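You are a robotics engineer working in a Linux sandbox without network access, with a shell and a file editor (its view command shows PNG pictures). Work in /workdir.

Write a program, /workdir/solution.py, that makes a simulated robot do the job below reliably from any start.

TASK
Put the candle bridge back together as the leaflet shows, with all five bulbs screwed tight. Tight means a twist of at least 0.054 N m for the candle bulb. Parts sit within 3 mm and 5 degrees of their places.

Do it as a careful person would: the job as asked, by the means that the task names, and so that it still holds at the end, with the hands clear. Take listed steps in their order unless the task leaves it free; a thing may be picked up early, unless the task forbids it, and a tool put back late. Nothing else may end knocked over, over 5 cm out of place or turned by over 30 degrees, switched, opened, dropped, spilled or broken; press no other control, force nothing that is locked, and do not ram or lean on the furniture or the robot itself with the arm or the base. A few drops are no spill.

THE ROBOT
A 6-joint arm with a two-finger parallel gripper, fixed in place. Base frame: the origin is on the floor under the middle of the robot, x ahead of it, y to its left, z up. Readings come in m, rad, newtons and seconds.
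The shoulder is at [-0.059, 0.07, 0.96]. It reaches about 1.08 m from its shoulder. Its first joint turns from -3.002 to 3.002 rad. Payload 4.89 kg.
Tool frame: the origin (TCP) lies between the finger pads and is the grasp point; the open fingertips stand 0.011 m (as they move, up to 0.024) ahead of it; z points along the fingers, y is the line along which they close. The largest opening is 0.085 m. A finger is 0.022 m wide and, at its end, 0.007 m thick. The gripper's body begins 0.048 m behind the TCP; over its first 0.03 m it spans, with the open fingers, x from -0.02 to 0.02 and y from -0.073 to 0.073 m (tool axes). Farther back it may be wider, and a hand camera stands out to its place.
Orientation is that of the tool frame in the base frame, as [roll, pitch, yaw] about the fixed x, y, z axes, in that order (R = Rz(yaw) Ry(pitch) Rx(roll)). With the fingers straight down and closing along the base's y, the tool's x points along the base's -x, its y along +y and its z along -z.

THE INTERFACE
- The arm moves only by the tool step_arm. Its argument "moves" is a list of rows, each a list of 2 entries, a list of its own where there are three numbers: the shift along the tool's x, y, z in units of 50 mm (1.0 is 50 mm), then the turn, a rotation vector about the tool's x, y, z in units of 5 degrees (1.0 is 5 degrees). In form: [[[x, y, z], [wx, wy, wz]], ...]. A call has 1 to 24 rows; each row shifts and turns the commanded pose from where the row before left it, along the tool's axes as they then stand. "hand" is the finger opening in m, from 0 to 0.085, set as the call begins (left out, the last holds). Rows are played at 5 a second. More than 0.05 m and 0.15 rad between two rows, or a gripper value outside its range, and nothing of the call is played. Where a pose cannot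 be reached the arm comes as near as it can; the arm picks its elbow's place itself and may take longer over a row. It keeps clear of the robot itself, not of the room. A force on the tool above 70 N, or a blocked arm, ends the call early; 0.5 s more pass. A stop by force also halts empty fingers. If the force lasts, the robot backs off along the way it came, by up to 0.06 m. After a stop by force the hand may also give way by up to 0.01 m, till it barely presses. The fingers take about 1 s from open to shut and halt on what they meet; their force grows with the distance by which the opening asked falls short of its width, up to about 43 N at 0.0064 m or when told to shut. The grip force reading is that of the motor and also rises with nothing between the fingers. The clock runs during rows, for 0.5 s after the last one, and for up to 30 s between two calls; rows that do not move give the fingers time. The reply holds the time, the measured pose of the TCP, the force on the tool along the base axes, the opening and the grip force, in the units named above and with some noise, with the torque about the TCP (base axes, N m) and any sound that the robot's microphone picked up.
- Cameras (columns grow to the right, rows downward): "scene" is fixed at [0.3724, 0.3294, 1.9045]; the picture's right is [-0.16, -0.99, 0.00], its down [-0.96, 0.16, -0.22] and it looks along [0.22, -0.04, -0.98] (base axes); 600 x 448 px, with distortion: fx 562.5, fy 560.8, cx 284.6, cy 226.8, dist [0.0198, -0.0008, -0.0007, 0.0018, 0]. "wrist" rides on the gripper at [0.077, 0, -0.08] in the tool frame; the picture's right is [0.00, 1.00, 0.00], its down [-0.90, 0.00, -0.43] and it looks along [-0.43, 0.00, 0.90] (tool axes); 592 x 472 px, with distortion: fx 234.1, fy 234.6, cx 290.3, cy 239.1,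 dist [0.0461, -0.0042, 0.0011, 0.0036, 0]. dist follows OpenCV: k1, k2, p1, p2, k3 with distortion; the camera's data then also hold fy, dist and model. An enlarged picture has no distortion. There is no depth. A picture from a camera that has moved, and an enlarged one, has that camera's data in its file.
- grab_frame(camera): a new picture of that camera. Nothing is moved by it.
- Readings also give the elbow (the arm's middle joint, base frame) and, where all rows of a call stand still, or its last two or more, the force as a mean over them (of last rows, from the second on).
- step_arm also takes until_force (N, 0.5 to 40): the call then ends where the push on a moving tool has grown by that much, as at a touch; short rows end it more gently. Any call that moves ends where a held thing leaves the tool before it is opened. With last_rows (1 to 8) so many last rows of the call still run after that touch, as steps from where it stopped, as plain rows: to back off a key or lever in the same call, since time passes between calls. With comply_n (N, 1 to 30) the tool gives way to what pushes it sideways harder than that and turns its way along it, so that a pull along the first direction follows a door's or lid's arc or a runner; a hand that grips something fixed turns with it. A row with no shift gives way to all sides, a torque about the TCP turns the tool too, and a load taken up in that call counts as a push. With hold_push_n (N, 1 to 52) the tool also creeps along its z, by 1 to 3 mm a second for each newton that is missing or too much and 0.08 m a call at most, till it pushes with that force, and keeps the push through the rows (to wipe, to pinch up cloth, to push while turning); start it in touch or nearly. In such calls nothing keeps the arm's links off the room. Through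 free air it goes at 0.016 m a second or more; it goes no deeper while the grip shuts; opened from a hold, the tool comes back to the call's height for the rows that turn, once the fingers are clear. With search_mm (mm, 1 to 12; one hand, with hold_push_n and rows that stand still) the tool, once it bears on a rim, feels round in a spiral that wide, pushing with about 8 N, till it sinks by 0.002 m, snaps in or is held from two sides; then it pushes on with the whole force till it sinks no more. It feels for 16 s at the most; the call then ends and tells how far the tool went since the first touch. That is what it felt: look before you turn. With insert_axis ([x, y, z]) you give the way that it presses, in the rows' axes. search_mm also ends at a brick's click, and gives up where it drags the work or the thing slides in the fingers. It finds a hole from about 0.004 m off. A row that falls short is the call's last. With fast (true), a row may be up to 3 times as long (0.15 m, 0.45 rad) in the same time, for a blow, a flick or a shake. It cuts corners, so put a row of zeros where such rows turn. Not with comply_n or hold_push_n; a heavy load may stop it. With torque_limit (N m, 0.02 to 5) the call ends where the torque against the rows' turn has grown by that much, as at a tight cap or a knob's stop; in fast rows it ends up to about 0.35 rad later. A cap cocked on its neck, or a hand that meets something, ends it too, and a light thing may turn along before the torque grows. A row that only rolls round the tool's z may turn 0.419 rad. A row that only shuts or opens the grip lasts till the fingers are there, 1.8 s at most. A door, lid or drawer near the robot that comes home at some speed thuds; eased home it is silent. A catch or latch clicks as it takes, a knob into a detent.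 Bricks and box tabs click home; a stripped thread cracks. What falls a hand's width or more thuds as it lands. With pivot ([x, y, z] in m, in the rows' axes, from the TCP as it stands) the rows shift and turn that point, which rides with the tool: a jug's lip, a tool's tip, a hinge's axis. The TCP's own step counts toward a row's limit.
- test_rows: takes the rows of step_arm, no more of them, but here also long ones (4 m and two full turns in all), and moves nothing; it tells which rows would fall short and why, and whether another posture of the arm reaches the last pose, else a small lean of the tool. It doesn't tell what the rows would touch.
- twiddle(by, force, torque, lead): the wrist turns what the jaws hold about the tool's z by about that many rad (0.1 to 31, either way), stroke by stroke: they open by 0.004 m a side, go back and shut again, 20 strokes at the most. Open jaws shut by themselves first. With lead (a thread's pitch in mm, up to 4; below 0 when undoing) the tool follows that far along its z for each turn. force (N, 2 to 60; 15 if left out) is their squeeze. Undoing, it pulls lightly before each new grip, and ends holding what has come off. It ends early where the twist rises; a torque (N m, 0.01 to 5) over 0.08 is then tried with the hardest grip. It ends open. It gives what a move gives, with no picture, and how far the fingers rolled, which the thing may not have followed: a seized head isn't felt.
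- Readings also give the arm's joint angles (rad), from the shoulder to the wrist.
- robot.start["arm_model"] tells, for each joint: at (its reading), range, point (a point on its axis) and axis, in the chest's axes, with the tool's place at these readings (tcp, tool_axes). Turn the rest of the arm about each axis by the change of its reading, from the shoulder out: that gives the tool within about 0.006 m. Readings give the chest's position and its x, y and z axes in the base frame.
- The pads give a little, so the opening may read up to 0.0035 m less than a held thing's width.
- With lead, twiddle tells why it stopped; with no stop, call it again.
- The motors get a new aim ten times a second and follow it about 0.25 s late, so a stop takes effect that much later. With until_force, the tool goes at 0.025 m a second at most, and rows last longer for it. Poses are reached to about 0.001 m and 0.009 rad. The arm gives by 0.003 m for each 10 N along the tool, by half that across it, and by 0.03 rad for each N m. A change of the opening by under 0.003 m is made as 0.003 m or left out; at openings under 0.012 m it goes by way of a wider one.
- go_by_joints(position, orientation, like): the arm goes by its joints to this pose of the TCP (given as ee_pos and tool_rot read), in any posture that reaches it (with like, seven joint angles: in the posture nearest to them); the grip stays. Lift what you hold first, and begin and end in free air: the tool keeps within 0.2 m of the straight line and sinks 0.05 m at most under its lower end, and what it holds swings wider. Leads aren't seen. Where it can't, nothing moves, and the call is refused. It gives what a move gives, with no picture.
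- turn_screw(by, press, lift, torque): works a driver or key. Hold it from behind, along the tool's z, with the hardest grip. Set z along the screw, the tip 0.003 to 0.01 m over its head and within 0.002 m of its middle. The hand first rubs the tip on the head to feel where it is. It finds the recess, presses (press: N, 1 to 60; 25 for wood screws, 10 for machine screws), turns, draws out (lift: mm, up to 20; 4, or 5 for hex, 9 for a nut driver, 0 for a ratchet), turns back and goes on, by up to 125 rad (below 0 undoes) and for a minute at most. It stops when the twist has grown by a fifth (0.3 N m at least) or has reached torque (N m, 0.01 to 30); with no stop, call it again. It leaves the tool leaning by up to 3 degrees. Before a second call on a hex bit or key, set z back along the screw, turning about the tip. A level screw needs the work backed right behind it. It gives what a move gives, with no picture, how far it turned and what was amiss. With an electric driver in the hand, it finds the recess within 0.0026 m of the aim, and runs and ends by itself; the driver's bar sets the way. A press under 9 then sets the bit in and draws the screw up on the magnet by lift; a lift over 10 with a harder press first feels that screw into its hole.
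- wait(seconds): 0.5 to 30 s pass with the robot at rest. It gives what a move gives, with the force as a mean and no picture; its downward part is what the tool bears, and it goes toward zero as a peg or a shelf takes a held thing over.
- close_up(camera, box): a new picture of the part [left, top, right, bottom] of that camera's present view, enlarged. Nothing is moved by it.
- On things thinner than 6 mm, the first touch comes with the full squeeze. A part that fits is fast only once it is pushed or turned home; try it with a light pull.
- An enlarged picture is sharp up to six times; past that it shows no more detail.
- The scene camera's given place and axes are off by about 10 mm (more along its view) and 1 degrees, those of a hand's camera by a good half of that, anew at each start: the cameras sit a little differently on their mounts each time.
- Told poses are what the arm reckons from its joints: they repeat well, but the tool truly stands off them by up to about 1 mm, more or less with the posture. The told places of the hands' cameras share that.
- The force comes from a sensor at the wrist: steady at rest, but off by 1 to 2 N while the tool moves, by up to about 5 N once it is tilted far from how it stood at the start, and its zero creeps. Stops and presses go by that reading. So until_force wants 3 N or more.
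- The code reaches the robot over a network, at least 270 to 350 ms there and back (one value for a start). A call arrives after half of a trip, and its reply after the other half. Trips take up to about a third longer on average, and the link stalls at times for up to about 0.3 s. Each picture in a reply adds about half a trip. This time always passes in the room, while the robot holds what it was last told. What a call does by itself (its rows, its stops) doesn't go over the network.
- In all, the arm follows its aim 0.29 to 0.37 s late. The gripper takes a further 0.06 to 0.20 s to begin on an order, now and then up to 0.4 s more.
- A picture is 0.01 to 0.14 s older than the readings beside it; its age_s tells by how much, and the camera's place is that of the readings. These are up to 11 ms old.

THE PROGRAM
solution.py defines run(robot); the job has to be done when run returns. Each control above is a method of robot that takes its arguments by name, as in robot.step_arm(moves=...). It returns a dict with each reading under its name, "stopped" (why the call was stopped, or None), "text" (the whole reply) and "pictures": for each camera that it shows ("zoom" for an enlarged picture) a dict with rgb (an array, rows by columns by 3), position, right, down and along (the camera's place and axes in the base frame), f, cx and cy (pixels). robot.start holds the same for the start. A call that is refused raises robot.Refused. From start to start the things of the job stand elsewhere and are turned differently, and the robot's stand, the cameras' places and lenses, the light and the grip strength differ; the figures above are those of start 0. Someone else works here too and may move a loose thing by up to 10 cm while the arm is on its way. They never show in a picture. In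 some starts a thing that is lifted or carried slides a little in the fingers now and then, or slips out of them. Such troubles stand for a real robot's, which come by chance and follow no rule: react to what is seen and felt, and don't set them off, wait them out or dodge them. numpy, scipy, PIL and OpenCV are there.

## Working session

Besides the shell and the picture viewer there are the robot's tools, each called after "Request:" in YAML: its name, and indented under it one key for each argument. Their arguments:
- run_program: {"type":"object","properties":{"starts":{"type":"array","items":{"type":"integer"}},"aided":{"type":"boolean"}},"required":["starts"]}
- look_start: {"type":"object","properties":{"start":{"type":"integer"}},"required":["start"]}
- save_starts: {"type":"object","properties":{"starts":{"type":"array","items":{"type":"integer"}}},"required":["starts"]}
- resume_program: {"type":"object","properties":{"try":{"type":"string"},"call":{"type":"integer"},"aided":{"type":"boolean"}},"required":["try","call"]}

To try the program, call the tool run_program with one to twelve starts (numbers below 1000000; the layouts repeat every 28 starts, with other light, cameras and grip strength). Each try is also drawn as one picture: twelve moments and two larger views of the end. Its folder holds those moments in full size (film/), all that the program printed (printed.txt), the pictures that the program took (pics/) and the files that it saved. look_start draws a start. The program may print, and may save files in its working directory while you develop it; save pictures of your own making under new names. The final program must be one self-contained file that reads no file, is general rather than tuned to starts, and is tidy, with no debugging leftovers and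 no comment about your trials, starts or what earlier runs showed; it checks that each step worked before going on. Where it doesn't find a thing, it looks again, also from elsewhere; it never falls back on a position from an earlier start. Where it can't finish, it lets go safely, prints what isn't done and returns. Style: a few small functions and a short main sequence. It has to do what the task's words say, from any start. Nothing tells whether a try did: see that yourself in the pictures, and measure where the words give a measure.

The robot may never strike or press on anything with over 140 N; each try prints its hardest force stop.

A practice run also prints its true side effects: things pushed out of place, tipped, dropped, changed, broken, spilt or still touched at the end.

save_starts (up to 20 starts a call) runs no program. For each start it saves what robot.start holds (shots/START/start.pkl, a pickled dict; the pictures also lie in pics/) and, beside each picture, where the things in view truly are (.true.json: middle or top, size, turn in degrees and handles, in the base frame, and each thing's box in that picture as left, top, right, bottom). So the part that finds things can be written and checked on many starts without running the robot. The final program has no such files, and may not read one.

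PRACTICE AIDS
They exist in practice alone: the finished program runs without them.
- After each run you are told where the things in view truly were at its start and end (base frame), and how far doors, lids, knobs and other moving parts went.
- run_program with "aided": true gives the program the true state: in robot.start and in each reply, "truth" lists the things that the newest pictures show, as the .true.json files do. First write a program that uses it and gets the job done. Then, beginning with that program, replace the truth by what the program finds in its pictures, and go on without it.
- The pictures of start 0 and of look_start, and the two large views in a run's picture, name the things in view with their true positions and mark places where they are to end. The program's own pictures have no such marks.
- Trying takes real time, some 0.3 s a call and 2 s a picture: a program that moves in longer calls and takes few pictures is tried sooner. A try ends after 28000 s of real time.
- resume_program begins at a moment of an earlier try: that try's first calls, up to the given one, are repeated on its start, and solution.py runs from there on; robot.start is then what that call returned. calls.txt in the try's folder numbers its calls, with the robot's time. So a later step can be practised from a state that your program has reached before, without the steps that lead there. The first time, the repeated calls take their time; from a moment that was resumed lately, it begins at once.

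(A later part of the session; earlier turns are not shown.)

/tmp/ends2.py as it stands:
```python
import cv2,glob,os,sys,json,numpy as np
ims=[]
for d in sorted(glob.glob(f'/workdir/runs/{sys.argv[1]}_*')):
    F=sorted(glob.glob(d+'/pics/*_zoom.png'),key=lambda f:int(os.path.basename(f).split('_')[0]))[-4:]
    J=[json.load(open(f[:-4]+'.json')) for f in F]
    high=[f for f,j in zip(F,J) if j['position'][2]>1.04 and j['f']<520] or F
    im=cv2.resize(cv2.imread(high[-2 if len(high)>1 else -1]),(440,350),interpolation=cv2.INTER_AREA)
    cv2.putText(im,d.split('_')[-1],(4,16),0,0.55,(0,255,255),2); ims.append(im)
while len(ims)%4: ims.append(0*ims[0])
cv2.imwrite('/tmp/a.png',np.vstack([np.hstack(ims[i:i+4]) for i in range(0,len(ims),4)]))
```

View /tmp/a.png

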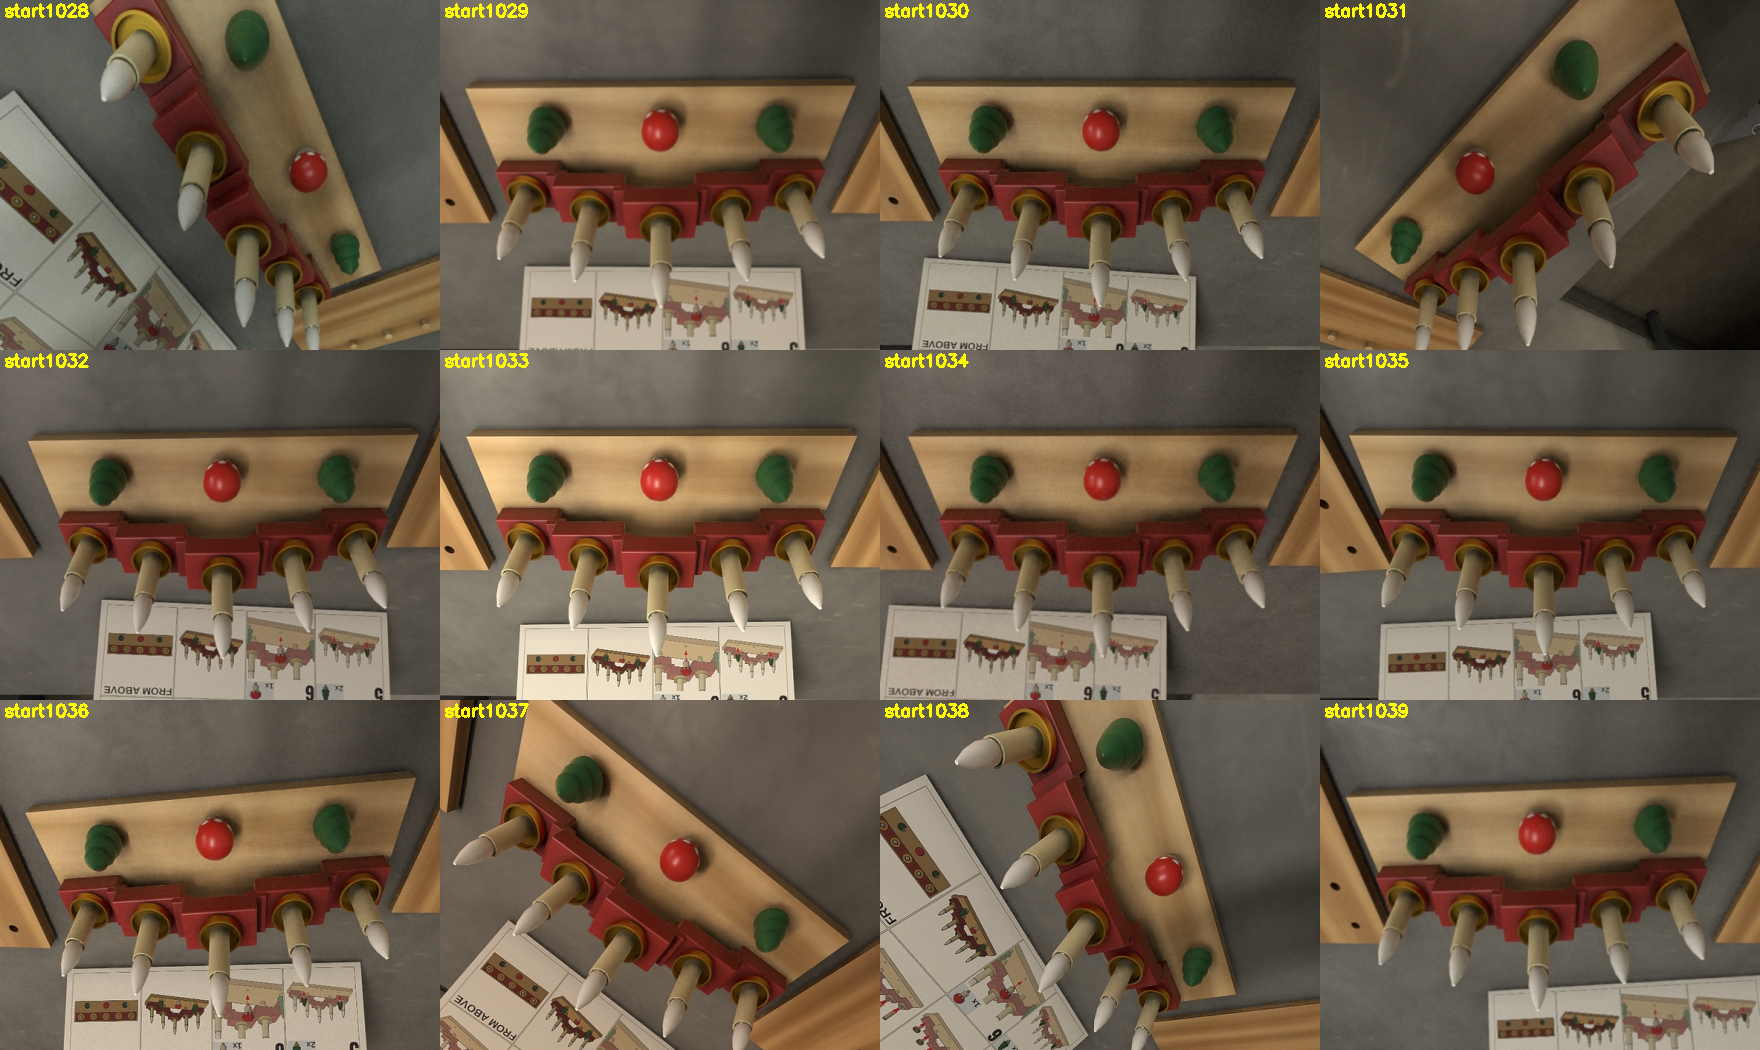

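Request:
run_program:
  starts: [1040,1041,1042,1043,1044,1045,1046,1047,1048,1049,1050,1051]

```text
start 1040: the program ran to its end; ended at 1651 s after 454 calls; force stops 0; side effects: none; picture: runs/062_start1040/film.png
truly, at the start (base frame, m): candle bridge middle [0.657, 0.16, 0.821], turned -91.0 degrees; drip ring middle [0.436, 0.169, 0.746], turned 137.0 degrees; candle sleeve middle [0.553, 0.422, 0.782], turned -138.0 degrees; drip ring middle [0.532, 0.231, 0.746], turned 98.0 degrees; candle sleeve middle [0.513, 0.437, 0.782], turned -129.0 degrees; drip ring middle [0.603, 0.603, 0.746], turned 168.0 degrees; candle sleeve middle [0.566, 0.301, 0.77], turned -56.0 degrees; drip ring middle [0.502, 0.589, 0.746], turned -57.0 degrees; candle sleeve middle [0.629, 0.368, 0.77], turned 28.0 degrees; drip ring middle [0.713, 0.588, 0.746], turned 149.0 degrees; candle sleeve middle [0.503, 0.361, 0.77], turned 10.0 degrees; fir tree middle [0.465, -0.165, 0.777], turned 107.0 degrees; toadstool middle [0.552, -0.002, 0.768], turned 118.0 degrees; fir tree middle [0.554, 0.067, 0.777], turned -31.0 degrees; candle bulb middle [0.427, 0.055, 0.748], turned 159.0 degrees; candle bulb middle [0.421, 0.008, 0.748], turned -34.0 degrees
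truly, at the end (base frame, m): candle bridge middle [0.657, 0.161, 0.821], turned -91.0 degrees; drip ring middle [0.69, 0.3, 0.791], turned 171.0 degrees; candle sleeve middle [0.686, 0.09, 0.846], turned -144.0 degrees; drip ring middle [0.687, 0.16, 0.845], turned 123.0 degrees; candle sleeve middle [0.687, 0.16, 0.873], turned -136.0 degrees; drip ring middle [0.685, 0.02, 0.791], turned 93.0 degrees; candle sleeve middle [0.685, 0.02, 0.819], turned -56.0 degrees; drip ring middle [0.689, 0.23, 0.818], turned 11.0 degrees; candle sleeve middle [0.69, 0.3, 0.819], turned 31.0 degrees; drip ring middle [0.686, 0.09, 0.818], turned 142.0 degrees; candle sleeve middle [0.689, 0.23, 0.846], turned 11.0 degrees; fir tree middle [0.623, 0.056, 0.785], turned -84.0 degrees; toadstool middle [0.625, 0.161, 0.776], turned -97.0 degrees; fir tree middle [0.627, 0.266, 0.785], turned -13.0 degrees; candle bulb middle [0.686, 0.09, 0.891], turned -72.0 degrees; candle bulb middle [0.688, 0.23, 0.891], turned 154.0 degrees
drip ring at -140 mm: the fingers did not get hold of the drip ring
candle bulb at +0 mm: no candle bulb is in view
the candle bridge is together and its bulbs are tight

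start 1041: the program ran to its end; ended at 1746 s after 474 calls; force stops 0; side effects: none; picture: runs/062_start1041/film.png
truly, at the start (base frame, m): candle bridge middle [0.694, 0.259, 0.821], turned -93.0 degrees; drip ring middle [0.837, 0.703, 0.746], turned 20.0 degrees; candle sleeve middle [0.49, 0.537, 0.77], turned 35.0 degrees; drip ring middle [0.492, 0.381, 0.746], turned 125.0 degrees; candle sleeve middle [0.551, 0.402, 0.77], turned -74.0 degrees; drip ring middle [0.617, 0.702, 0.746], turned 172.0 degrees; candle sleeve middle [0.81, 0.512, 0.77], turned 154.0 degrees; drip ring middle [0.818, 0.421, 0.746], turned 107.0 degrees; candle sleeve middle [0.508, 0.47, 0.77], turned 154.0 degrees; drip ring middle [0.708, 0.679, 0.746], turned -167.0 degrees; candle sleeve middle [0.64, 0.484, 0.77], turned 39.0 degrees; fir tree middle [0.5, -0.102, 0.777], turned 15.0 degrees; toadstool middle [0.516, 0.134, 0.768], turned -12.0 degrees; fir tree middle [0.94, 0.004, 0.777], turned 125.0 degrees; candle bulb middle [0.851, 0.044, 0.748], turned -109.0 degrees; candle bulb middle [0.543, -0.1, 0.748], turned -3.0 degrees
truly, at the end (base frame, m): candle bridge middle [0.694, 0.259, 0.821], turned -93.0 degrees; drip ring middle [0.723, 0.258, 0.845], turned -1.0 degrees; candle sleeve middle [0.724, 0.257, 0.873], turned 35.0 degrees; drip ring middle [0.728, 0.327, 0.818], turned 125.0 degrees; candle sleeve middle [0.72, 0.187, 0.846], turned -70.0 degrees; drip ring middle [0.731, 0.397, 0.791], turned 121.0 degrees; candle sleeve middle [0.716, 0.118, 0.819], turned 145.0 degrees; drip ring middle [0.715, 0.118, 0.791], turned 33.0 degrees; candle sleeve middle [0.728, 0.327, 0.846], turned 154.0 degrees; drip ring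 middle [0.719, 0.188, 0.818], turned -146.0 degrees; candle sleeve middle [0.731, 0.397, 0.819], turned 35.0 degrees; fir tree middle [0.656, 0.156, 0.785], turned 68.0 degrees; toadstool middle [0.661, 0.261, 0.776], turned -114.0 degrees; fir tree middle [0.668, 0.366, 0.785], turned -149.0 degrees; candle bulb middle [0.732, 0.397, 0.864], turned 109.0 degrees; candle bulb middle [0.724, 0.257, 0.918], turned -168.0 degrees
the candle bridge is together and its bulbs are tight

start 1042: the program ran to its end; ended at 1556 s after 430 calls; force stops 0; side effects: none; picture: runs/062_start1042/film.png
truly, at the start (base frame, m): candle bridge middle [0.645, 0.099, 0.821], turned -171.0 degrees; drip ring middle [0.855, 0.512, 0.746], turned -100.0 degrees; candle sleeve middle [0.793, 0.338, 0.77], turned -170.0 degrees; drip ring middle [0.709, 0.599, 0.746], turned 132.0 degrees; candle sleeve middle [0.711, 0.287, 0.77], turned 163.0 degrees; drip ring middle [0.714, 0.381, 0.752], turned 42.0 degrees; candle sleeve middle [0.76, 0.315, 0.77], turned -100.0 degrees; drip ring middle [0.495, 0.327, 0.746], turned -109.0 degrees; candle sleeve middle [0.86, 0.415, 0.77], turned -81.0 degrees; drip ring middle [0.53, 0.236, 0.746], turned -93.0 degrees; candle sleeve middle [0.639, 0.284, 0.77], turned 144.0 degrees; fir tree middle [0.495, -0.073, 0.777], turned -102.0 degrees; toadstool middle [0.942, -0.107, 0.754], turned -80.0 degrees; fir tree middle [0.715, -0.191, 0.777], turned 154.0 degrees; candle bulb middle [0.473, -0.177, 0.748], turned -11.0 degrees; candle bulb middle [0.484, -0.028, 0.748], turned -65.0 degrees
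truly, at the end (base frame, m): candle bridge middle [0.644, 0.098, 0.821], turned -171.0 degrees; drip ring middle [0.717, 0.08, 0.818], turned -124.0 degrees; candle sleeve middle [0.649, 0.069, 0.873], turned -168.0 degrees; drip ring middle [0.58, 0.058, 0.818], turned -17.0 degrees; candle sleeve middle [0.718, 0.08, 0.846], turned 162.0 degrees; drip ring middle [0.649, 0.069, 0.845], turned 43.0 degrees; candle sleeve middle [0.58, 0.057, 0.846], turned -102.0 degrees; drip ring middle [0.511, 0.046, 0.791], turned -153.0 degrees; candle sleeve middle [0.511, 0.046, 0.819], turned -80.0 degrees; drip ring middle [0.787, 0.092, 0.791], turned -33.0 degrees; candle sleeve middle [0.787, 0.092, 0.819], turned 143.0 degrees; fir tree middle [0.742, 0.147, 0.785], turned -66.0 degrees; toadstool middle [0.638, 0.13, 0.776], turned 24.0 degrees; fir tree middle [0.535, 0.113, 0.785], turned 157.0 degrees; candle bulb middle [0.787, 0.092, 0.864], turned 92.0 degrees; candle bulb middle [0.579, 0.057, 0.891], turned -109.0 degrees
the candle bridge is together and its bulbs are tight

start 1043: the program ran to its end; ended at 1574 s after 422 calls; force stops 0; side effects: none; picture: runs/062_start1043/film.png
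truly, at the start (base frame, m): candle bridge middle [0.75, 0.273, 0.821], turned -92.0 degrees; drip ring middle [0.609, 0.44, 0.746], turned -176.0 degrees; candle sleeve middle [0.589, 0.662, 0.77], turned 112.0 degrees; drip ring middle [0.522, 0.372, 0.746], turned -24.0 degrees; candle sleeve middle [0.618, 0.549, 0.782], turned -101.0 degrees; drip ring middle [0.882, 0.671, 0.746], turned -9.0 degrees; candle sleeve middle [0.503, 0.488, 0.77], turned 146.0 degrees; drip ring middle [0.616, 0.335, 0.746], turned 29.0 degrees; candle sleeve middle [0.685, 0.48, 0.77], turned -166.0 degrees; drip ring middle [0.849, 0.517, 0.746], turned -14.0 degrees; candle sleeve middle [0.535, 0.665, 0.77], turned 15.0 degrees; fir tree middle [0.645, 0.11, 0.777], turned -99.0 degrees; toadstool middle [0.481, 0.102, 0.768], turned -104.0 degrees; fir tree middle [0.512, 0.213, 0.777], turned 97.0 degrees; candle bulb middle [0.635, 0.183, 0.748], turned 11.0 degrees; candle bulb middle [0.593, 0.185, 0.748], turned 20.0 degrees
truly, at the end (base frame, m): candle bridge middle [0.747, 0.272, 0.821], turned -91.0 degrees; drip ring middle [0.775, 0.201, 0.818], turned 100.0 degrees; candle sleeve middle [0.776, 0.271, 0.873], turned 120.0 degrees; drip ring middle [0.774, 0.131, 0.791], turned -27.0 degrees; candle sleeve middle [0.777, 0.341, 0.846], turned -102.0 degrees; drip ring middle [0.776, 0.271, 0.845], turned 0.0 degrees; candle sleeve middle [0.774, 0.132, 0.819], turned 146.0 degrees; drip ring middle [0.779, 0.411, 0.791], turned -42.0 degrees; candle sleeve middle [0.779, 0.411, 0.819], turned -167.0 degrees; drip ring middle [0.777, 0.341, 0.818], turned 45.0 degrees; candle sleeve middle [0.775, 0.201, 0.846], turned 19.0 degrees; fir tree middle [0.713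, 0.167, 0.785], turned -12.0 degrees; toadstool middle [0.714, 0.272, 0.776], turned -42.0 degrees; fir tree middle [0.717, 0.377, 0.785], turned -164.0 degrees; candle bulb middle [0.775, 0.201, 0.891], turned -169.0 degrees; candle bulb middle [0.778, 0.341, 0.891], turned -166.0 degrees
candle bulb at -70 mm: the fingers did not get hold of the candle bulb
the candle bridge is together and its bulbs are tight

start 1044: the program ran to its end; ended at 1545 s after 409 calls; force stops 0; side effects: none; picture: runs/062_start1044/film.png
truly, at the start (base frame, m): candle bridge middle [0.595, 0.315, 0.821], turned -87.0 degrees; drip ring middle [0.772, 0.579, 0.746], turned -173.0 degrees; candle sleeve middle [0.49, 0.356, 0.77], turned 5.0 degrees; drip ring middle [0.427, 0.506, 0.746], turned -110.0 degrees; candle sleeve middle [0.731, 0.509, 0.77], turned -72.0 degrees; drip ring middle [0.708, 0.391, 0.746], turned -156.0 degrees; candle sleeve middle [0.483, 0.411, 0.77], turned 32.0 degrees; drip ring middle [0.648, 0.752, 0.746], turned 158.0 degrees; candle sleeve middle [0.716, 0.731, 0.77], turned 176.0 degrees; drip ring middle [0.674, 0.555, 0.758], turned -136.0 degrees; candle sleeve middle [0.564, 0.717, 0.77], turned 114.0 degrees; fir tree middle [0.426, 0.251, 0.777], turned 160.0 degrees; toadstool middle [0.49, 0.213, 0.768], turned 88.0 degrees; fir tree middle [0.732, 0.079, 0.777], turned 146.0 degrees; candle bulb middle [0.689, 0.25, 0.748], turned -62.0 degrees; candle bulb middle [0.374, 0.128, 0.748], turned 119.0 degrees
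truly, at the end (base frame, m): candle bridge middle [0.595, 0.314, 0.821], turned -87.0 degrees; drip ring middle [0.632, 0.176, 0.791], turned -77.0 degrees; candle sleeve middle [0.624, 0.315, 0.873], turned 3.0 degrees; drip ring middle [0.628, 0.246, 0.818], turned -155.0 degrees; candle sleeve middle [0.618, 0.455, 0.819], turned -72.0 degrees; drip ring middle [0.618, 0.455, 0.791], turned 144.0 degrees; candle sleeve middle [0.628, 0.246, 0.846], turned 31.0 degrees; drip ring middle [0.621, 0.386, 0.818], turned 178.0 degrees; candle sleeve middle [0.621, 0.385, 0.846], turned 177.0 degrees; drip ring middle [0.625, 0.316, 0.845], turned -140.0 degrees; candle sleeve middle [0.632, 0.176, 0.819], turned 115.0 degrees; fir tree middle [0.557, 0.417, 0.785], turned -98.0 degrees; toadstool middle [0.562, 0.313, 0.776], turned -165.0 degrees; fir tree middle [0.568, 0.208, 0.785], turned 163.0 degrees; candle bulb middle [0.628, 0.246, 0.891], turned 175.0 degrees; candle bulb middle [0.621, 0.385, 0.891], turned -164.0 degrees
the candle bridge is together and its bulbs are tight

start 1045: the program ran to its end; ended at 1647 s after 442 calls; force stops 0; side effects: none; picture: runs/062_start1045/film.png
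truly, at the start (base frame, m): candle bridge middle [0.605, 0.28, 0.821], turned -90.0 degrees; drip ring middle [0.388, 0.523, 0.746], turned 93.0 degrees; candle sleeve middle [0.571, 0.697, 0.77], turned 32.0 degrees; drip ring middle [0.77, 0.606, 0.746], turned -170.0 degrees; candle sleeve middle [0.583, 0.599, 0.782], turned 126.0 degrees; drip ring middle [0.707, 0.329, 0.746], turned 145.0 degrees; candle sleeve middle [0.729, 0.472, 0.77], turned -57.0 degrees; drip ring middle [0.635, 0.584, 0.758], turned 115.0 degrees; candle sleeve middle [0.382, 0.451, 0.77], turned -26.0 degrees; drip ring middle [0.467, 0.281, 0.746], turned -72.0 degrees; candle sleeve middle [0.504, 0.458, 0.749], turned 4.0 degrees; fir tree middle [0.783, 0.042, 0.755], turned -91.0 degrees; toadstool middle [0.483, 0.172, 0.768], turned -103.0 degrees; fir tree middle [0.637, -0.117, 0.764], turned 40.0 degrees; candle bulb middle [0.702, 0.18, 0.748], turned -129.0 degrees; candle bulb middle [0.488, 0.239, 0.748], turned -94.0 degrees
truly, at the end (base frame, m): candle bridge middle [0.604, 0.281, 0.821], turned -90.0 degrees; drip ring middle [0.634, 0.35, 0.818], turned 8.0 degrees; candle sleeve middle [0.634, 0.35, 0.846], turned 31.0 degrees; drip ring middle [0.635, 0.421, 0.791], turned -167.0 degrees; candle sleeve middle [0.633, 0.212, 0.846], turned 125.0 degrees; drip ring middle [0.633, 0.141, 0.791], turned 79.0 degrees; candle sleeve middle [0.635, 0.421, 0.819], turned -62.0 degrees; drip ring middle [0.634, 0.281, 0.845], turned 97.0 degrees; candle sleeve middle [0.633, 0.141, 0.819], turned -21.0 degrees; drip ring middle [0.633, 0.211, 0.818], turned -80.0 degrees; candle sleeve middle [0.634, 0.281, 0.873], turned 15.0 degrees; fir tree middle [0.572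, 0.387, 0.785], turned -91.0 degrees; toadstool middle [0.572, 0.281, 0.776], turned 148.0 degrees; fir tree middle [0.571, 0.176, 0.785], turned 97.0 degrees; candle bulb middle [0.633, 0.211, 0.891], turned 149.0 degrees; candle bulb middle [0.635, 0.421, 0.864], turned 91.0 degrees
the candle bridge is together and its bulbs are tight

start 1046: the program ran to its end; ended at 1773 s after 473 calls; force stops 0; side effects: none; picture: runs/062_start1046/film.png
truly, at the start (base frame, m): candle bridge middle [0.608, 0.179, 0.821], turned -169.0 degrees; drip ring middle [0.547, 0.45, 0.746], turned 36.0 degrees; candle sleeve middle [0.631, 0.381, 0.77], turned 160.0 degrees; drip ring middle [0.856, 0.692, 0.746], turned -44.0 degrees; candle sleeve middle [0.778, 0.371, 0.77], turned 148.0 degrees; drip ring middle [0.882, 0.572, 0.746], turned 93.0 degrees; candle sleeve middle [0.57, 0.666, 0.77], turned -148.0 degrees; drip ring middle [0.491, 0.696, 0.746], turned 148.0 degrees; candle sleeve middle [0.617, 0.639, 0.782], turned 41.0 degrees; drip ring middle [0.809, 0.618, 0.746], turned -117.0 degrees; candle sleeve middle [0.792, 0.315, 0.77], turned -30.0 degrees; fir tree middle [0.515, -0.045, 0.787], turned -90.0 degrees; toadstool middle [0.436, -0.071, 0.768], turned 78.0 degrees; fir tree middle [0.824, -0.006, 0.777], turned 12.0 degrees; candle bulb middle [0.494, -0.099, 0.748], turned 165.0 degrees; candle bulb middle [0.415, -0.01, 0.748], turned -79.0 degrees
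truly, at the end (base frame, m): candle bridge middle [0.607, 0.179, 0.821], turned -169.0 degrees; drip ring middle [0.613, 0.15, 0.845], turned 28.0 degrees; candle sleeve middle [0.75, 0.175, 0.819], turned 156.0 degrees; drip ring middle [0.681, 0.163, 0.818], turned 144.0 degrees; candle sleeve middle [0.475, 0.123, 0.819], turned 152.0 degrees; drip ring middle [0.475, 0.123, 0.791], turned 93.0 degrees; candle sleeve middle [0.613, 0.149, 0.873], turned -149.0 degrees; drip ring middle [0.544, 0.136, 0.818], turned 88.0 degrees; candle sleeve middle [0.544, 0.136, 0.846], turned 36.0 degrees; drip ring middle [0.75, 0.175, 0.791], turned -134.0 degrees; candle sleeve middle [0.682, 0.163, 0.846], turned -33.0 degrees; fir tree middle [0.498, 0.19, 0.785], turned -81.0 degrees; toadstool middle [0.601, 0.21, 0.776], turned 153.0 degrees; fir tree middle [0.704, 0.23, 0.785], turned -88.0 degrees; candle bulb middle [0.544, 0.136, 0.891], turned -114.0 degrees; candle bulb middle [0.475, 0.123, 0.864], turned 101.0 degrees
candle bulb at +70 mm: the fingers did not get hold of the candle bulb
the candle bridge is together and its bulbs are tight

start 1047: the program ran to its end; ended at 1773 s after 463 calls; force stops 0; side effects: none; picture: runs/062_start1047/film.png
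truly, at the start (base frame, m): candle bridge middle [0.491, 0.244, 0.821], turned -115.0 degrees; drip ring middle [0.672, 0.192, 0.746], turned -174.0 degrees; candle sleeve middle [0.713, 0.582, 0.77], turned 43.0 degrees; drip ring middle [0.497, 0.721, 0.746], turned 90.0 degrees; candle sleeve middle [0.402, 0.539, 0.77], turned 9.0 degrees; drip ring middle [0.424, 0.632, 0.746], turned -58.0 degrees; candle sleeve middle [0.599, 0.548, 0.782], turned 135.0 degrees; drip ring middle [0.724, 0.649, 0.746], turned -105.0 degrees; candle sleeve middle [0.608, 0.653, 0.77], turned -122.0 degrees; drip ring middle [0.54, 0.654, 0.746], turned 173.0 degrees; candle sleeve middle [0.439, 0.515, 0.782], turned 6.0 degrees; fir tree middle [0.651, -0.167, 0.764], turned 1.0 degrees; toadstool middle [0.485, -0.152, 0.768], turned -91.0 degrees; fir tree middle [0.389, -0.125, 0.777], turned -173.0 degrees; candle bulb middle [0.556, 0.024, 0.748], turned -178.0 degrees; candle bulb middle [0.668, 0.107, 0.748], turned 112.0 degrees
truly, at the end (base frame, m): candle bridge middle [0.491, 0.245, 0.821], turned -115.0 degrees; drip ring middle [0.579, 0.359, 0.791], turned -171.0 degrees; candle sleeve middle [0.548, 0.295, 0.846], turned 41.0 degrees; drip ring middle [0.488, 0.169, 0.818], turned 60.0 degrees; candle sleeve middle [0.518, 0.233, 0.873], turned 9.0 degrees; drip ring middle [0.518, 0.233, 0.845], turned -41.0 degrees; candle sleeve middle [0.579, 0.358, 0.819], turned 129.0 degrees; drip ring middle [0.548, 0.296, 0.818], turned -107.0 degrees; candle sleeve middle [0.458, 0.106, 0.819], turned -124.0 degrees; drip ring middle [0.458, 0.106, 0.791], turned 108.0 degrees; candle sleeve middle [0.488, 0.169, 0.846], turned 1.0 degrees; fir tree middle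 [0.417, 0.164, 0.785], turned 58.0 degrees; toadstool middle [0.462, 0.259, 0.776], turned 137.0 degrees; fir tree middle [0.508, 0.354, 0.785], turned -30.0 degrees; candle bulb middle [0.518, 0.232, 0.918], turned -74.0 degrees; candle bulb middle [0.578, 0.359, 0.864], turned 168.0 degrees
the candle bridge is together and its bulbs are tight

start 1048: the program ran to its end; ended at 1661 s after 442 calls; force stops 0; side effects: none; picture: runs/062_start1048/film.png
truly, at the start (base frame, m): candle bridge middle [0.661, 0.184, 0.821], turned -106.0 degrees; drip ring middle [0.785, 0.556, 0.753], turned -18.0 degrees; candle sleeve middle [0.658, 0.531, 0.782], turned 168.0 degrees; drip ring middle [0.688, 0.461, 0.758], turned 87.0 degrees; candle sleeve middle [0.858, 0.303, 0.77], turned 158.0 degrees; drip ring middle [0.829, 0.359, 0.746], turned -126.0 degrees; candle sleeve middle [0.817, 0.492, 0.782], turned 84.0 degrees; drip ring middle [0.57, 0.607, 0.746], turned -81.0 degrees; candle sleeve middle [0.517, 0.42, 0.77], turned -103.0 degrees; drip ring middle [0.82, 0.223, 0.746], turned 71.0 degrees; candle sleeve middle [0.898, 0.539, 0.77], turned 55.0 degrees; fir tree middle [0.827, 0.141, 0.777], turned -15.0 degrees; toadstool middle [0.524, -0.151, 0.768], turned 59.0 degrees; fir tree middle [0.902, -0.066, 0.777], turned -96.0 degrees; candle bulb middle [0.824, -0.008, 0.748], turned -92.0 degrees; candle bulb middle [0.743, -0.022, 0.748], turned 166.0 degrees
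truly, at the end (base frame, m): candle bridge middle [0.66, 0.182, 0.821], turned -106.0 degrees; drip ring middle [0.69, 0.174, 0.845], turned -37.0 degrees; candle sleeve middle [0.689, 0.174, 0.873], turned 168.0 degrees; drip ring middle [0.671, 0.107, 0.818], turned 157.0 degrees; candle sleeve middle [0.671, 0.107, 0.846], turned 155.0 degrees; drip ring middle [0.709, 0.241, 0.818], turned -127.0 degrees; candle sleeve middle [0.708, 0.241, 0.846], turned 82.0 degrees; drip ring middle [0.652, 0.04, 0.791], turned -4.0 degrees; candle sleeve middle [0.727, 0.309, 0.819], turned -104.0 degrees; drip ring middle [0.727, 0.309, 0.791], turned 61.0 degrees; candle sleeve middle [0.652, 0.039, 0.819], turned 51.0 degrees; fir tree middle [0.658, 0.292, 0.785], turned 108.0 degrees; toadstool middle [0.63, 0.191, 0.776], turned 164.0 degrees; fir tree middle [0.601, 0.089, 0.785], turned -151.0 degrees; candle bulb middle [0.708, 0.242, 0.891], turned 134.0 degrees; candle bulb middle [0.689, 0.174, 0.918], turned 114.0 degrees
the candle bridge is together and its bulbs are tight

start 1049: the program ran to its end; ended at 1677 s after 453 calls; force stops 0; side effects: none; picture: runs/062_start1049/film.png
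truly, at the start (base frame, m): candle bridge middle [0.714, 0.246, 0.821], turned -91.0 degrees; drip ring middle [0.507, 0.636, 0.746], turned -42.0 degrees; candle sleeve middle [0.475, 0.435, 0.77], turned 121.0 degrees; drip ring middle [0.582, 0.649, 0.746], turned 172.0 degrees; candle sleeve middle [0.667, 0.57, 0.782], turned 118.0 degrees; drip ring middle [0.597, 0.306, 0.746], turned -63.0 degrees; candle sleeve middle [0.579, 0.396, 0.77], turned -73.0 degrees; drip ring middle [0.716, 0.692, 0.746], turned -36.0 degrees; candle sleeve middle [0.538, 0.526, 0.782], turned -152.0 degrees; drip ring middle [0.785, 0.527, 0.758], turned -14.0 degrees; candle sleeve middle [0.706, 0.515, 0.782], turned -21.0 degrees; fir tree middle [0.551, 0.046, 0.777], turned -12.0 degrees; toadstool middle [0.855, -0.157, 0.768], turned -26.0 degrees; fir tree middle [0.569, 0.157, 0.777], turned -176.0 degrees; candle bulb middle [0.856, -0.058, 0.748], turned -84.0 degrees; candle bulb middle [0.58, 0.216, 0.748], turned -59.0 degrees
truly, at the end (base frame, m): candle bridge middle [0.713, 0.245, 0.821], turned -91.0 degrees; drip ring middle [0.744, 0.315, 0.818], turned -79.0 degrees; candle sleeve middle [0.745, 0.385, 0.819], turned 121.0 degrees; drip ring middle [0.743, 0.245, 0.845], turned 176.0 degrees; candle sleeve middle [0.743, 0.245, 0.873], turned 114.0 degrees; drip ring middle [0.745, 0.385, 0.791], turned -45.0 degrees; candle sleeve middle [0.741, 0.105, 0.819], turned -69.0 degrees; drip ring middle [0.741, 0.105, 0.791], turned -27.0 degrees; candle sleeve middle [0.742, 0.176, 0.846], turned -147.0 degrees; drip ring middle [0.742, 0.175, 0.818], turned -68.0 degrees; candle sleeve middle [0.745, 0.315, 0.846], turned -22.0 degrees; fir tree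 middle [0.679, 0.141, 0.785], turned 68.0 degrees; toadstool middle [0.681, 0.246, 0.776], turned 87.0 degrees; fir tree middle [0.683, 0.351, 0.785], turned -112.0 degrees; candle bulb middle [0.745, 0.385, 0.864], turned 158.0 degrees; candle bulb middle [0.741, 0.105, 0.864], turned -165.0 degrees
drip ring at -70 mm: the fingers did not get hold of the drip ring
the candle bridge is together and its bulbs are tight

start 1050: the program ran to its end; ended at 1629 s after 426 calls; force stops 0; side effects: none; picture: runs/062_start1050/film.png
truly, at the start (base frame, m): candle bridge middle [0.698, 0.278, 0.821], turned -92.0 degrees; drip ring middle [0.557, 0.156, 0.746], turned -173.0 degrees; candle sleeve middle [0.597, 0.701, 0.77], turned 32.0 degrees; drip ring middle [0.513, 0.434, 0.746], turned -74.0 degrees; candle sleeve middle [0.839, 0.486, 0.749], turned 5.0 degrees; drip ring middle [0.772, 0.652, 0.758], turned 53.0 degrees; candle sleeve middle [0.544, 0.67, 0.782], turned -79.0 degrees; drip ring middle [0.837, 0.357, 0.746], turned 175.0 degrees; candle sleeve middle [0.778, 0.577, 0.782], turned 160.0 degrees; drip ring middle [0.699, 0.573, 0.758], turned 85.0 degrees; candle sleeve middle [0.863, 0.549, 0.77], turned 93.0 degrees; fir tree middle [0.479, 0.223, 0.777], turned 164.0 degrees; toadstool middle [0.827, -0.007, 0.768], turned 104.0 degrees; fir tree middle [0.494, 0.052, 0.777], turned -138.0 degrees; candle bulb middle [0.618, 0.354, 0.747], turned -117.0 degrees; candle bulb middle [0.476, -0.02, 0.748], turned 101.0 degrees
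truly, at the end (base frame, m): candle bridge middle [0.698, 0.278, 0.821], turned -92.0 degrees; drip ring middle [0.723, 0.137, 0.791], turned -142.0 degrees; candle sleeve middle [0.73, 0.347, 0.846], turned 26.0 degrees; drip ring middle [0.73, 0.347, 0.818], turned -105.0 degrees; candle sleeve middle [0.725, 0.207, 0.846], turned 65.0 degrees; drip ring middle [0.728, 0.277, 0.845], turned 109.0 degrees; candle sleeve middle [0.728, 0.277, 0.873], turned -81.0 degrees; drip ring middle [0.732, 0.417, 0.791], turned 164.0 degrees; candle sleeve middle [0.723, 0.137, 0.819], turned 164.0 degrees; drip ring middle [0.725, 0.207, 0.818], turned 22.0 degrees; candle sleeve middle [0.732, 0.417, 0.819], turned 93.0 degrees; fir tree middle [0.669, 0.384, 0.785], turned 9.0 degrees; toadstool middle [0.665, 0.28, 0.776], turned -160.0 degrees; fir tree middle [0.662, 0.174, 0.785], turned -145.0 degrees; candle bulb middle [0.73, 0.347, 0.891], turned -35.0 degrees; candle bulb middle [0.723, 0.137, 0.864], turned -70.0 degrees
the candle bridge is together and its bulbs are tight

start 1051: the program ran to its end; ended at 1582 s after 427 calls; force stops 0; side effects: none; picture: runs/062_start1051/film.png
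truly, at the start (base frame, m): candle bridge middle [0.655, 0.23, 0.821], turned -90.0 degrees; drip ring middle [0.463, 0.339, 0.746], turned 24.0 degrees; candle sleeve middle [0.485, 0.39, 0.77], turned 3.0 degrees; drip ring middle [0.494, 0.244, 0.746], turned -169.0 degrees; candle sleeve middle [0.439, 0.562, 0.77], turned -60.0 degrees; drip ring middle [0.76, 0.4, 0.746], turned 158.0 degrees; candle sleeve middle [0.652, 0.518, 0.782], turned 123.0 degrees; drip ring middle [0.825, 0.551, 0.746], turned 60.0 degrees; candle sleeve middle [0.745, 0.627, 0.749], turned -3.0 degrees; drip ring middle [0.634, 0.678, 0.746], turned -18.0 degrees; candle sleeve middle [0.56, 0.327, 0.77], turned -144.0 degrees; fir tree middle [0.488, 0.087, 0.777], turned -14.0 degrees; toadstool middle [0.505, -0.149, 0.768], turned -48.0 degrees; fir tree middle [0.765, 0.184, 0.777], turned -129.0 degrees; candle bulb middle [0.477, 0.037, 0.748], turned -18.0 degrees; candle bulb middle [0.428, -0.076, 0.748], turned 46.0 degrees
truly, at the end (base frame, m): candle bridge middle [0.655, 0.23, 0.821], turned -90.0 degrees; drip ring middle [0.685, 0.23, 0.845], turned 26.0 degrees; candle sleeve middle [0.685, 0.16, 0.846], turned -11.0 degrees; drip ring middle [0.685, 0.37, 0.791], turned 121.0 degrees; candle sleeve middle [0.685, 0.3, 0.846], turned -79.0 degrees; drip ring middle [0.685, 0.16, 0.818], turned 105.0 degrees; candle sleeve middle [0.685, 0.09, 0.819], turned 127.0 degrees; drip ring middle [0.684, 0.091, 0.791], turned 87.0 degrees; candle sleeve middle [0.685, 0.23, 0.873], turned 123.0 degrees; drip ring middle [0.685, 0.3, 0.818], turned -28.0 degrees; candle sleeve middle [0.685, 0.37, 0.819], turned -141.0 degrees; fir tree middle [0.622, 0.125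, 0.785], turned -138.0 degrees; toadstool middle [0.623, 0.231, 0.776], turned -91.0 degrees; fir tree middle [0.623, 0.336, 0.785], turned 80.0 degrees; candle bulb middle [0.685, 0.23, 0.918], turned 167.0 degrees; candle bulb middle [0.684, 0.09, 0.864], turned -147.0 degrees
the candle bridge is together and its bulbs are tight
```

```bash
cd /workdir && python3 /tmp/ends2.py 062; md5sum solution.py runs/062_start1051/solution.py runs/061_start1028/solution.py; cat runs/06[12]_*/printed.txt | sed 's/^[^:]*mm: //' | grep . | sort | uniq -c; for d in runs/06[12]_*; do echo -n "$(grep -c twiddle $d/calls.txt) "; done; echo; head -5 solution.py
```

```text
ce930ee96f5fd80e8c7f237bf7ce57f4  solution.py
ce930ee96f5fd80e8c7f237bf7ce57f4  runs/062_start1051/solution.py
ce930ee96f5fd80e8c7f237bf7ce57f4  runs/061_start1028/solution.py
      2 no candle bulb is in view
     24 the candle bridge is together and its bulbs are tight
      1 the candle bulb is not where it was
      4 the fingers did not get hold of the candle bulb
      1 the fingers did not get hold of the candle sleeve
      6 the fingers did not get hold of the drip ring
      1 the fingers did not get hold of the toadstool
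13 12 12 13 15 13 13 13 13 14 13 15 13 13 12 15 14 14 12 13 14 13 12 14 
"""Put the candle bridge together: drip rings, sleeves, bulbs (screwed tight), firs and the toadstool.

Every thing on the table has a shape model. The models are fitted to pictures of the wrist camera, and
grasps and paths are planned against them. Lengths are in m, except in the shape tables (mm).
"""
```

View /tmp/a.png

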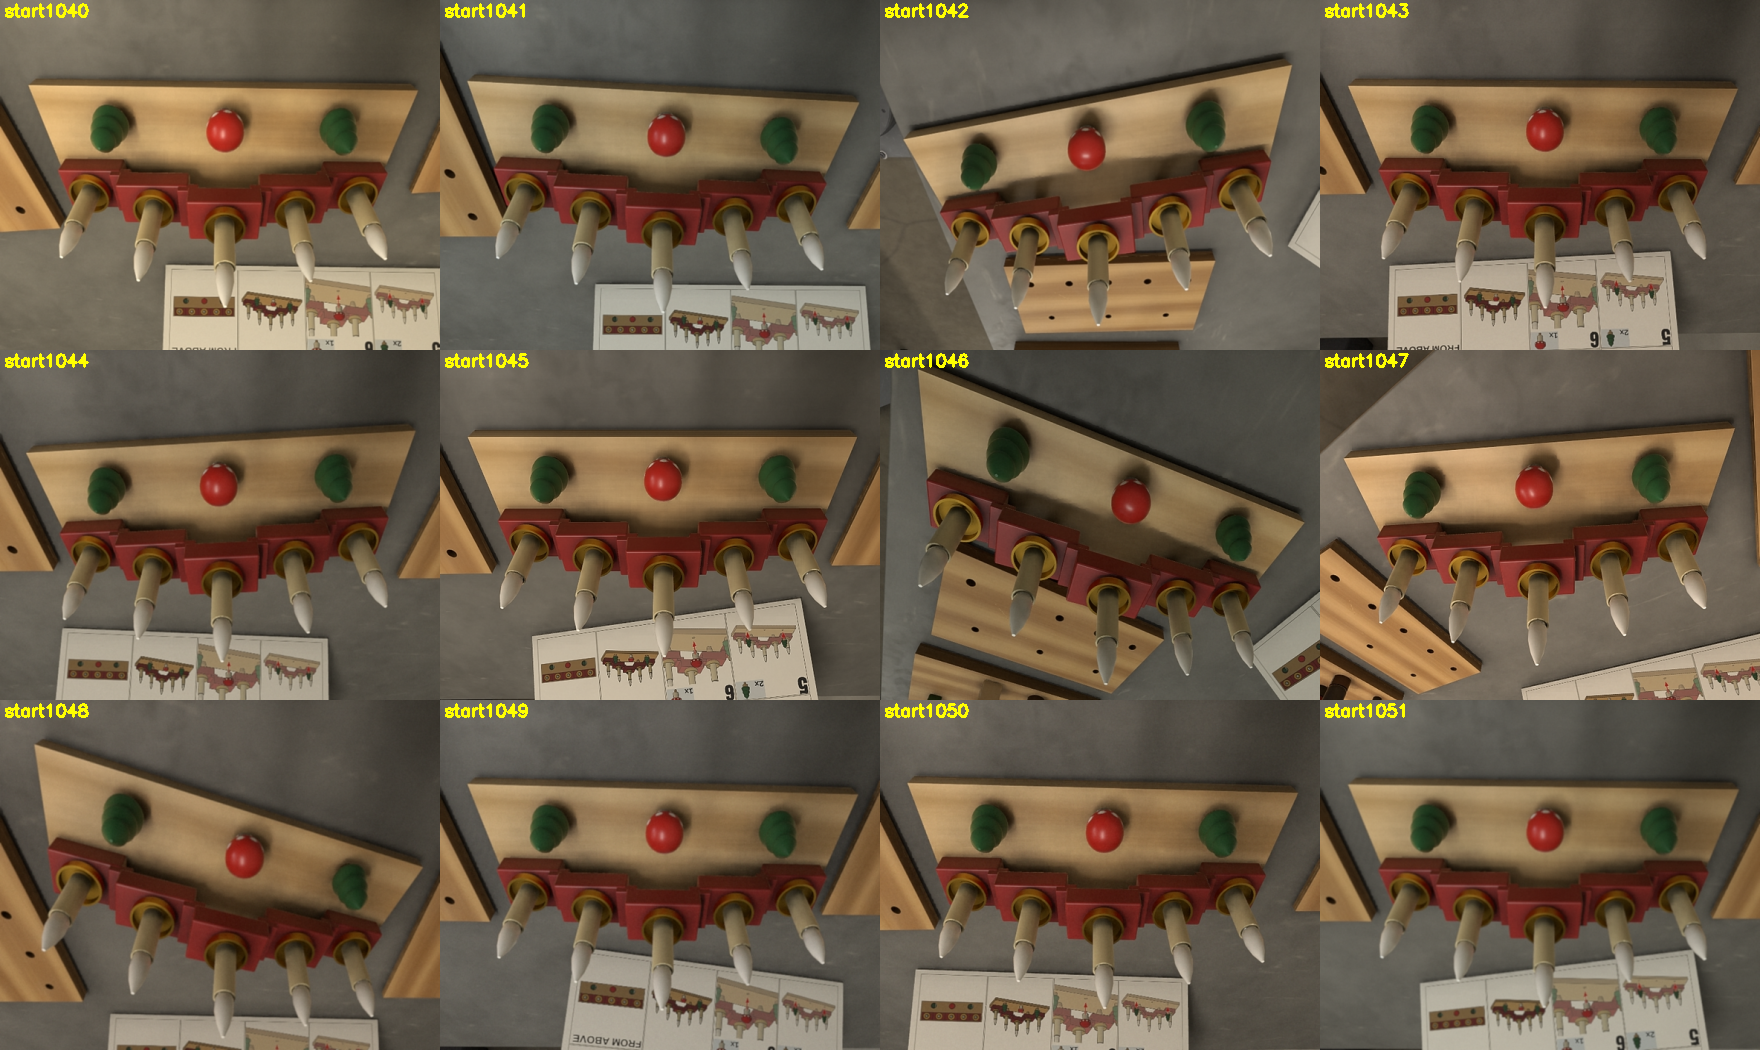

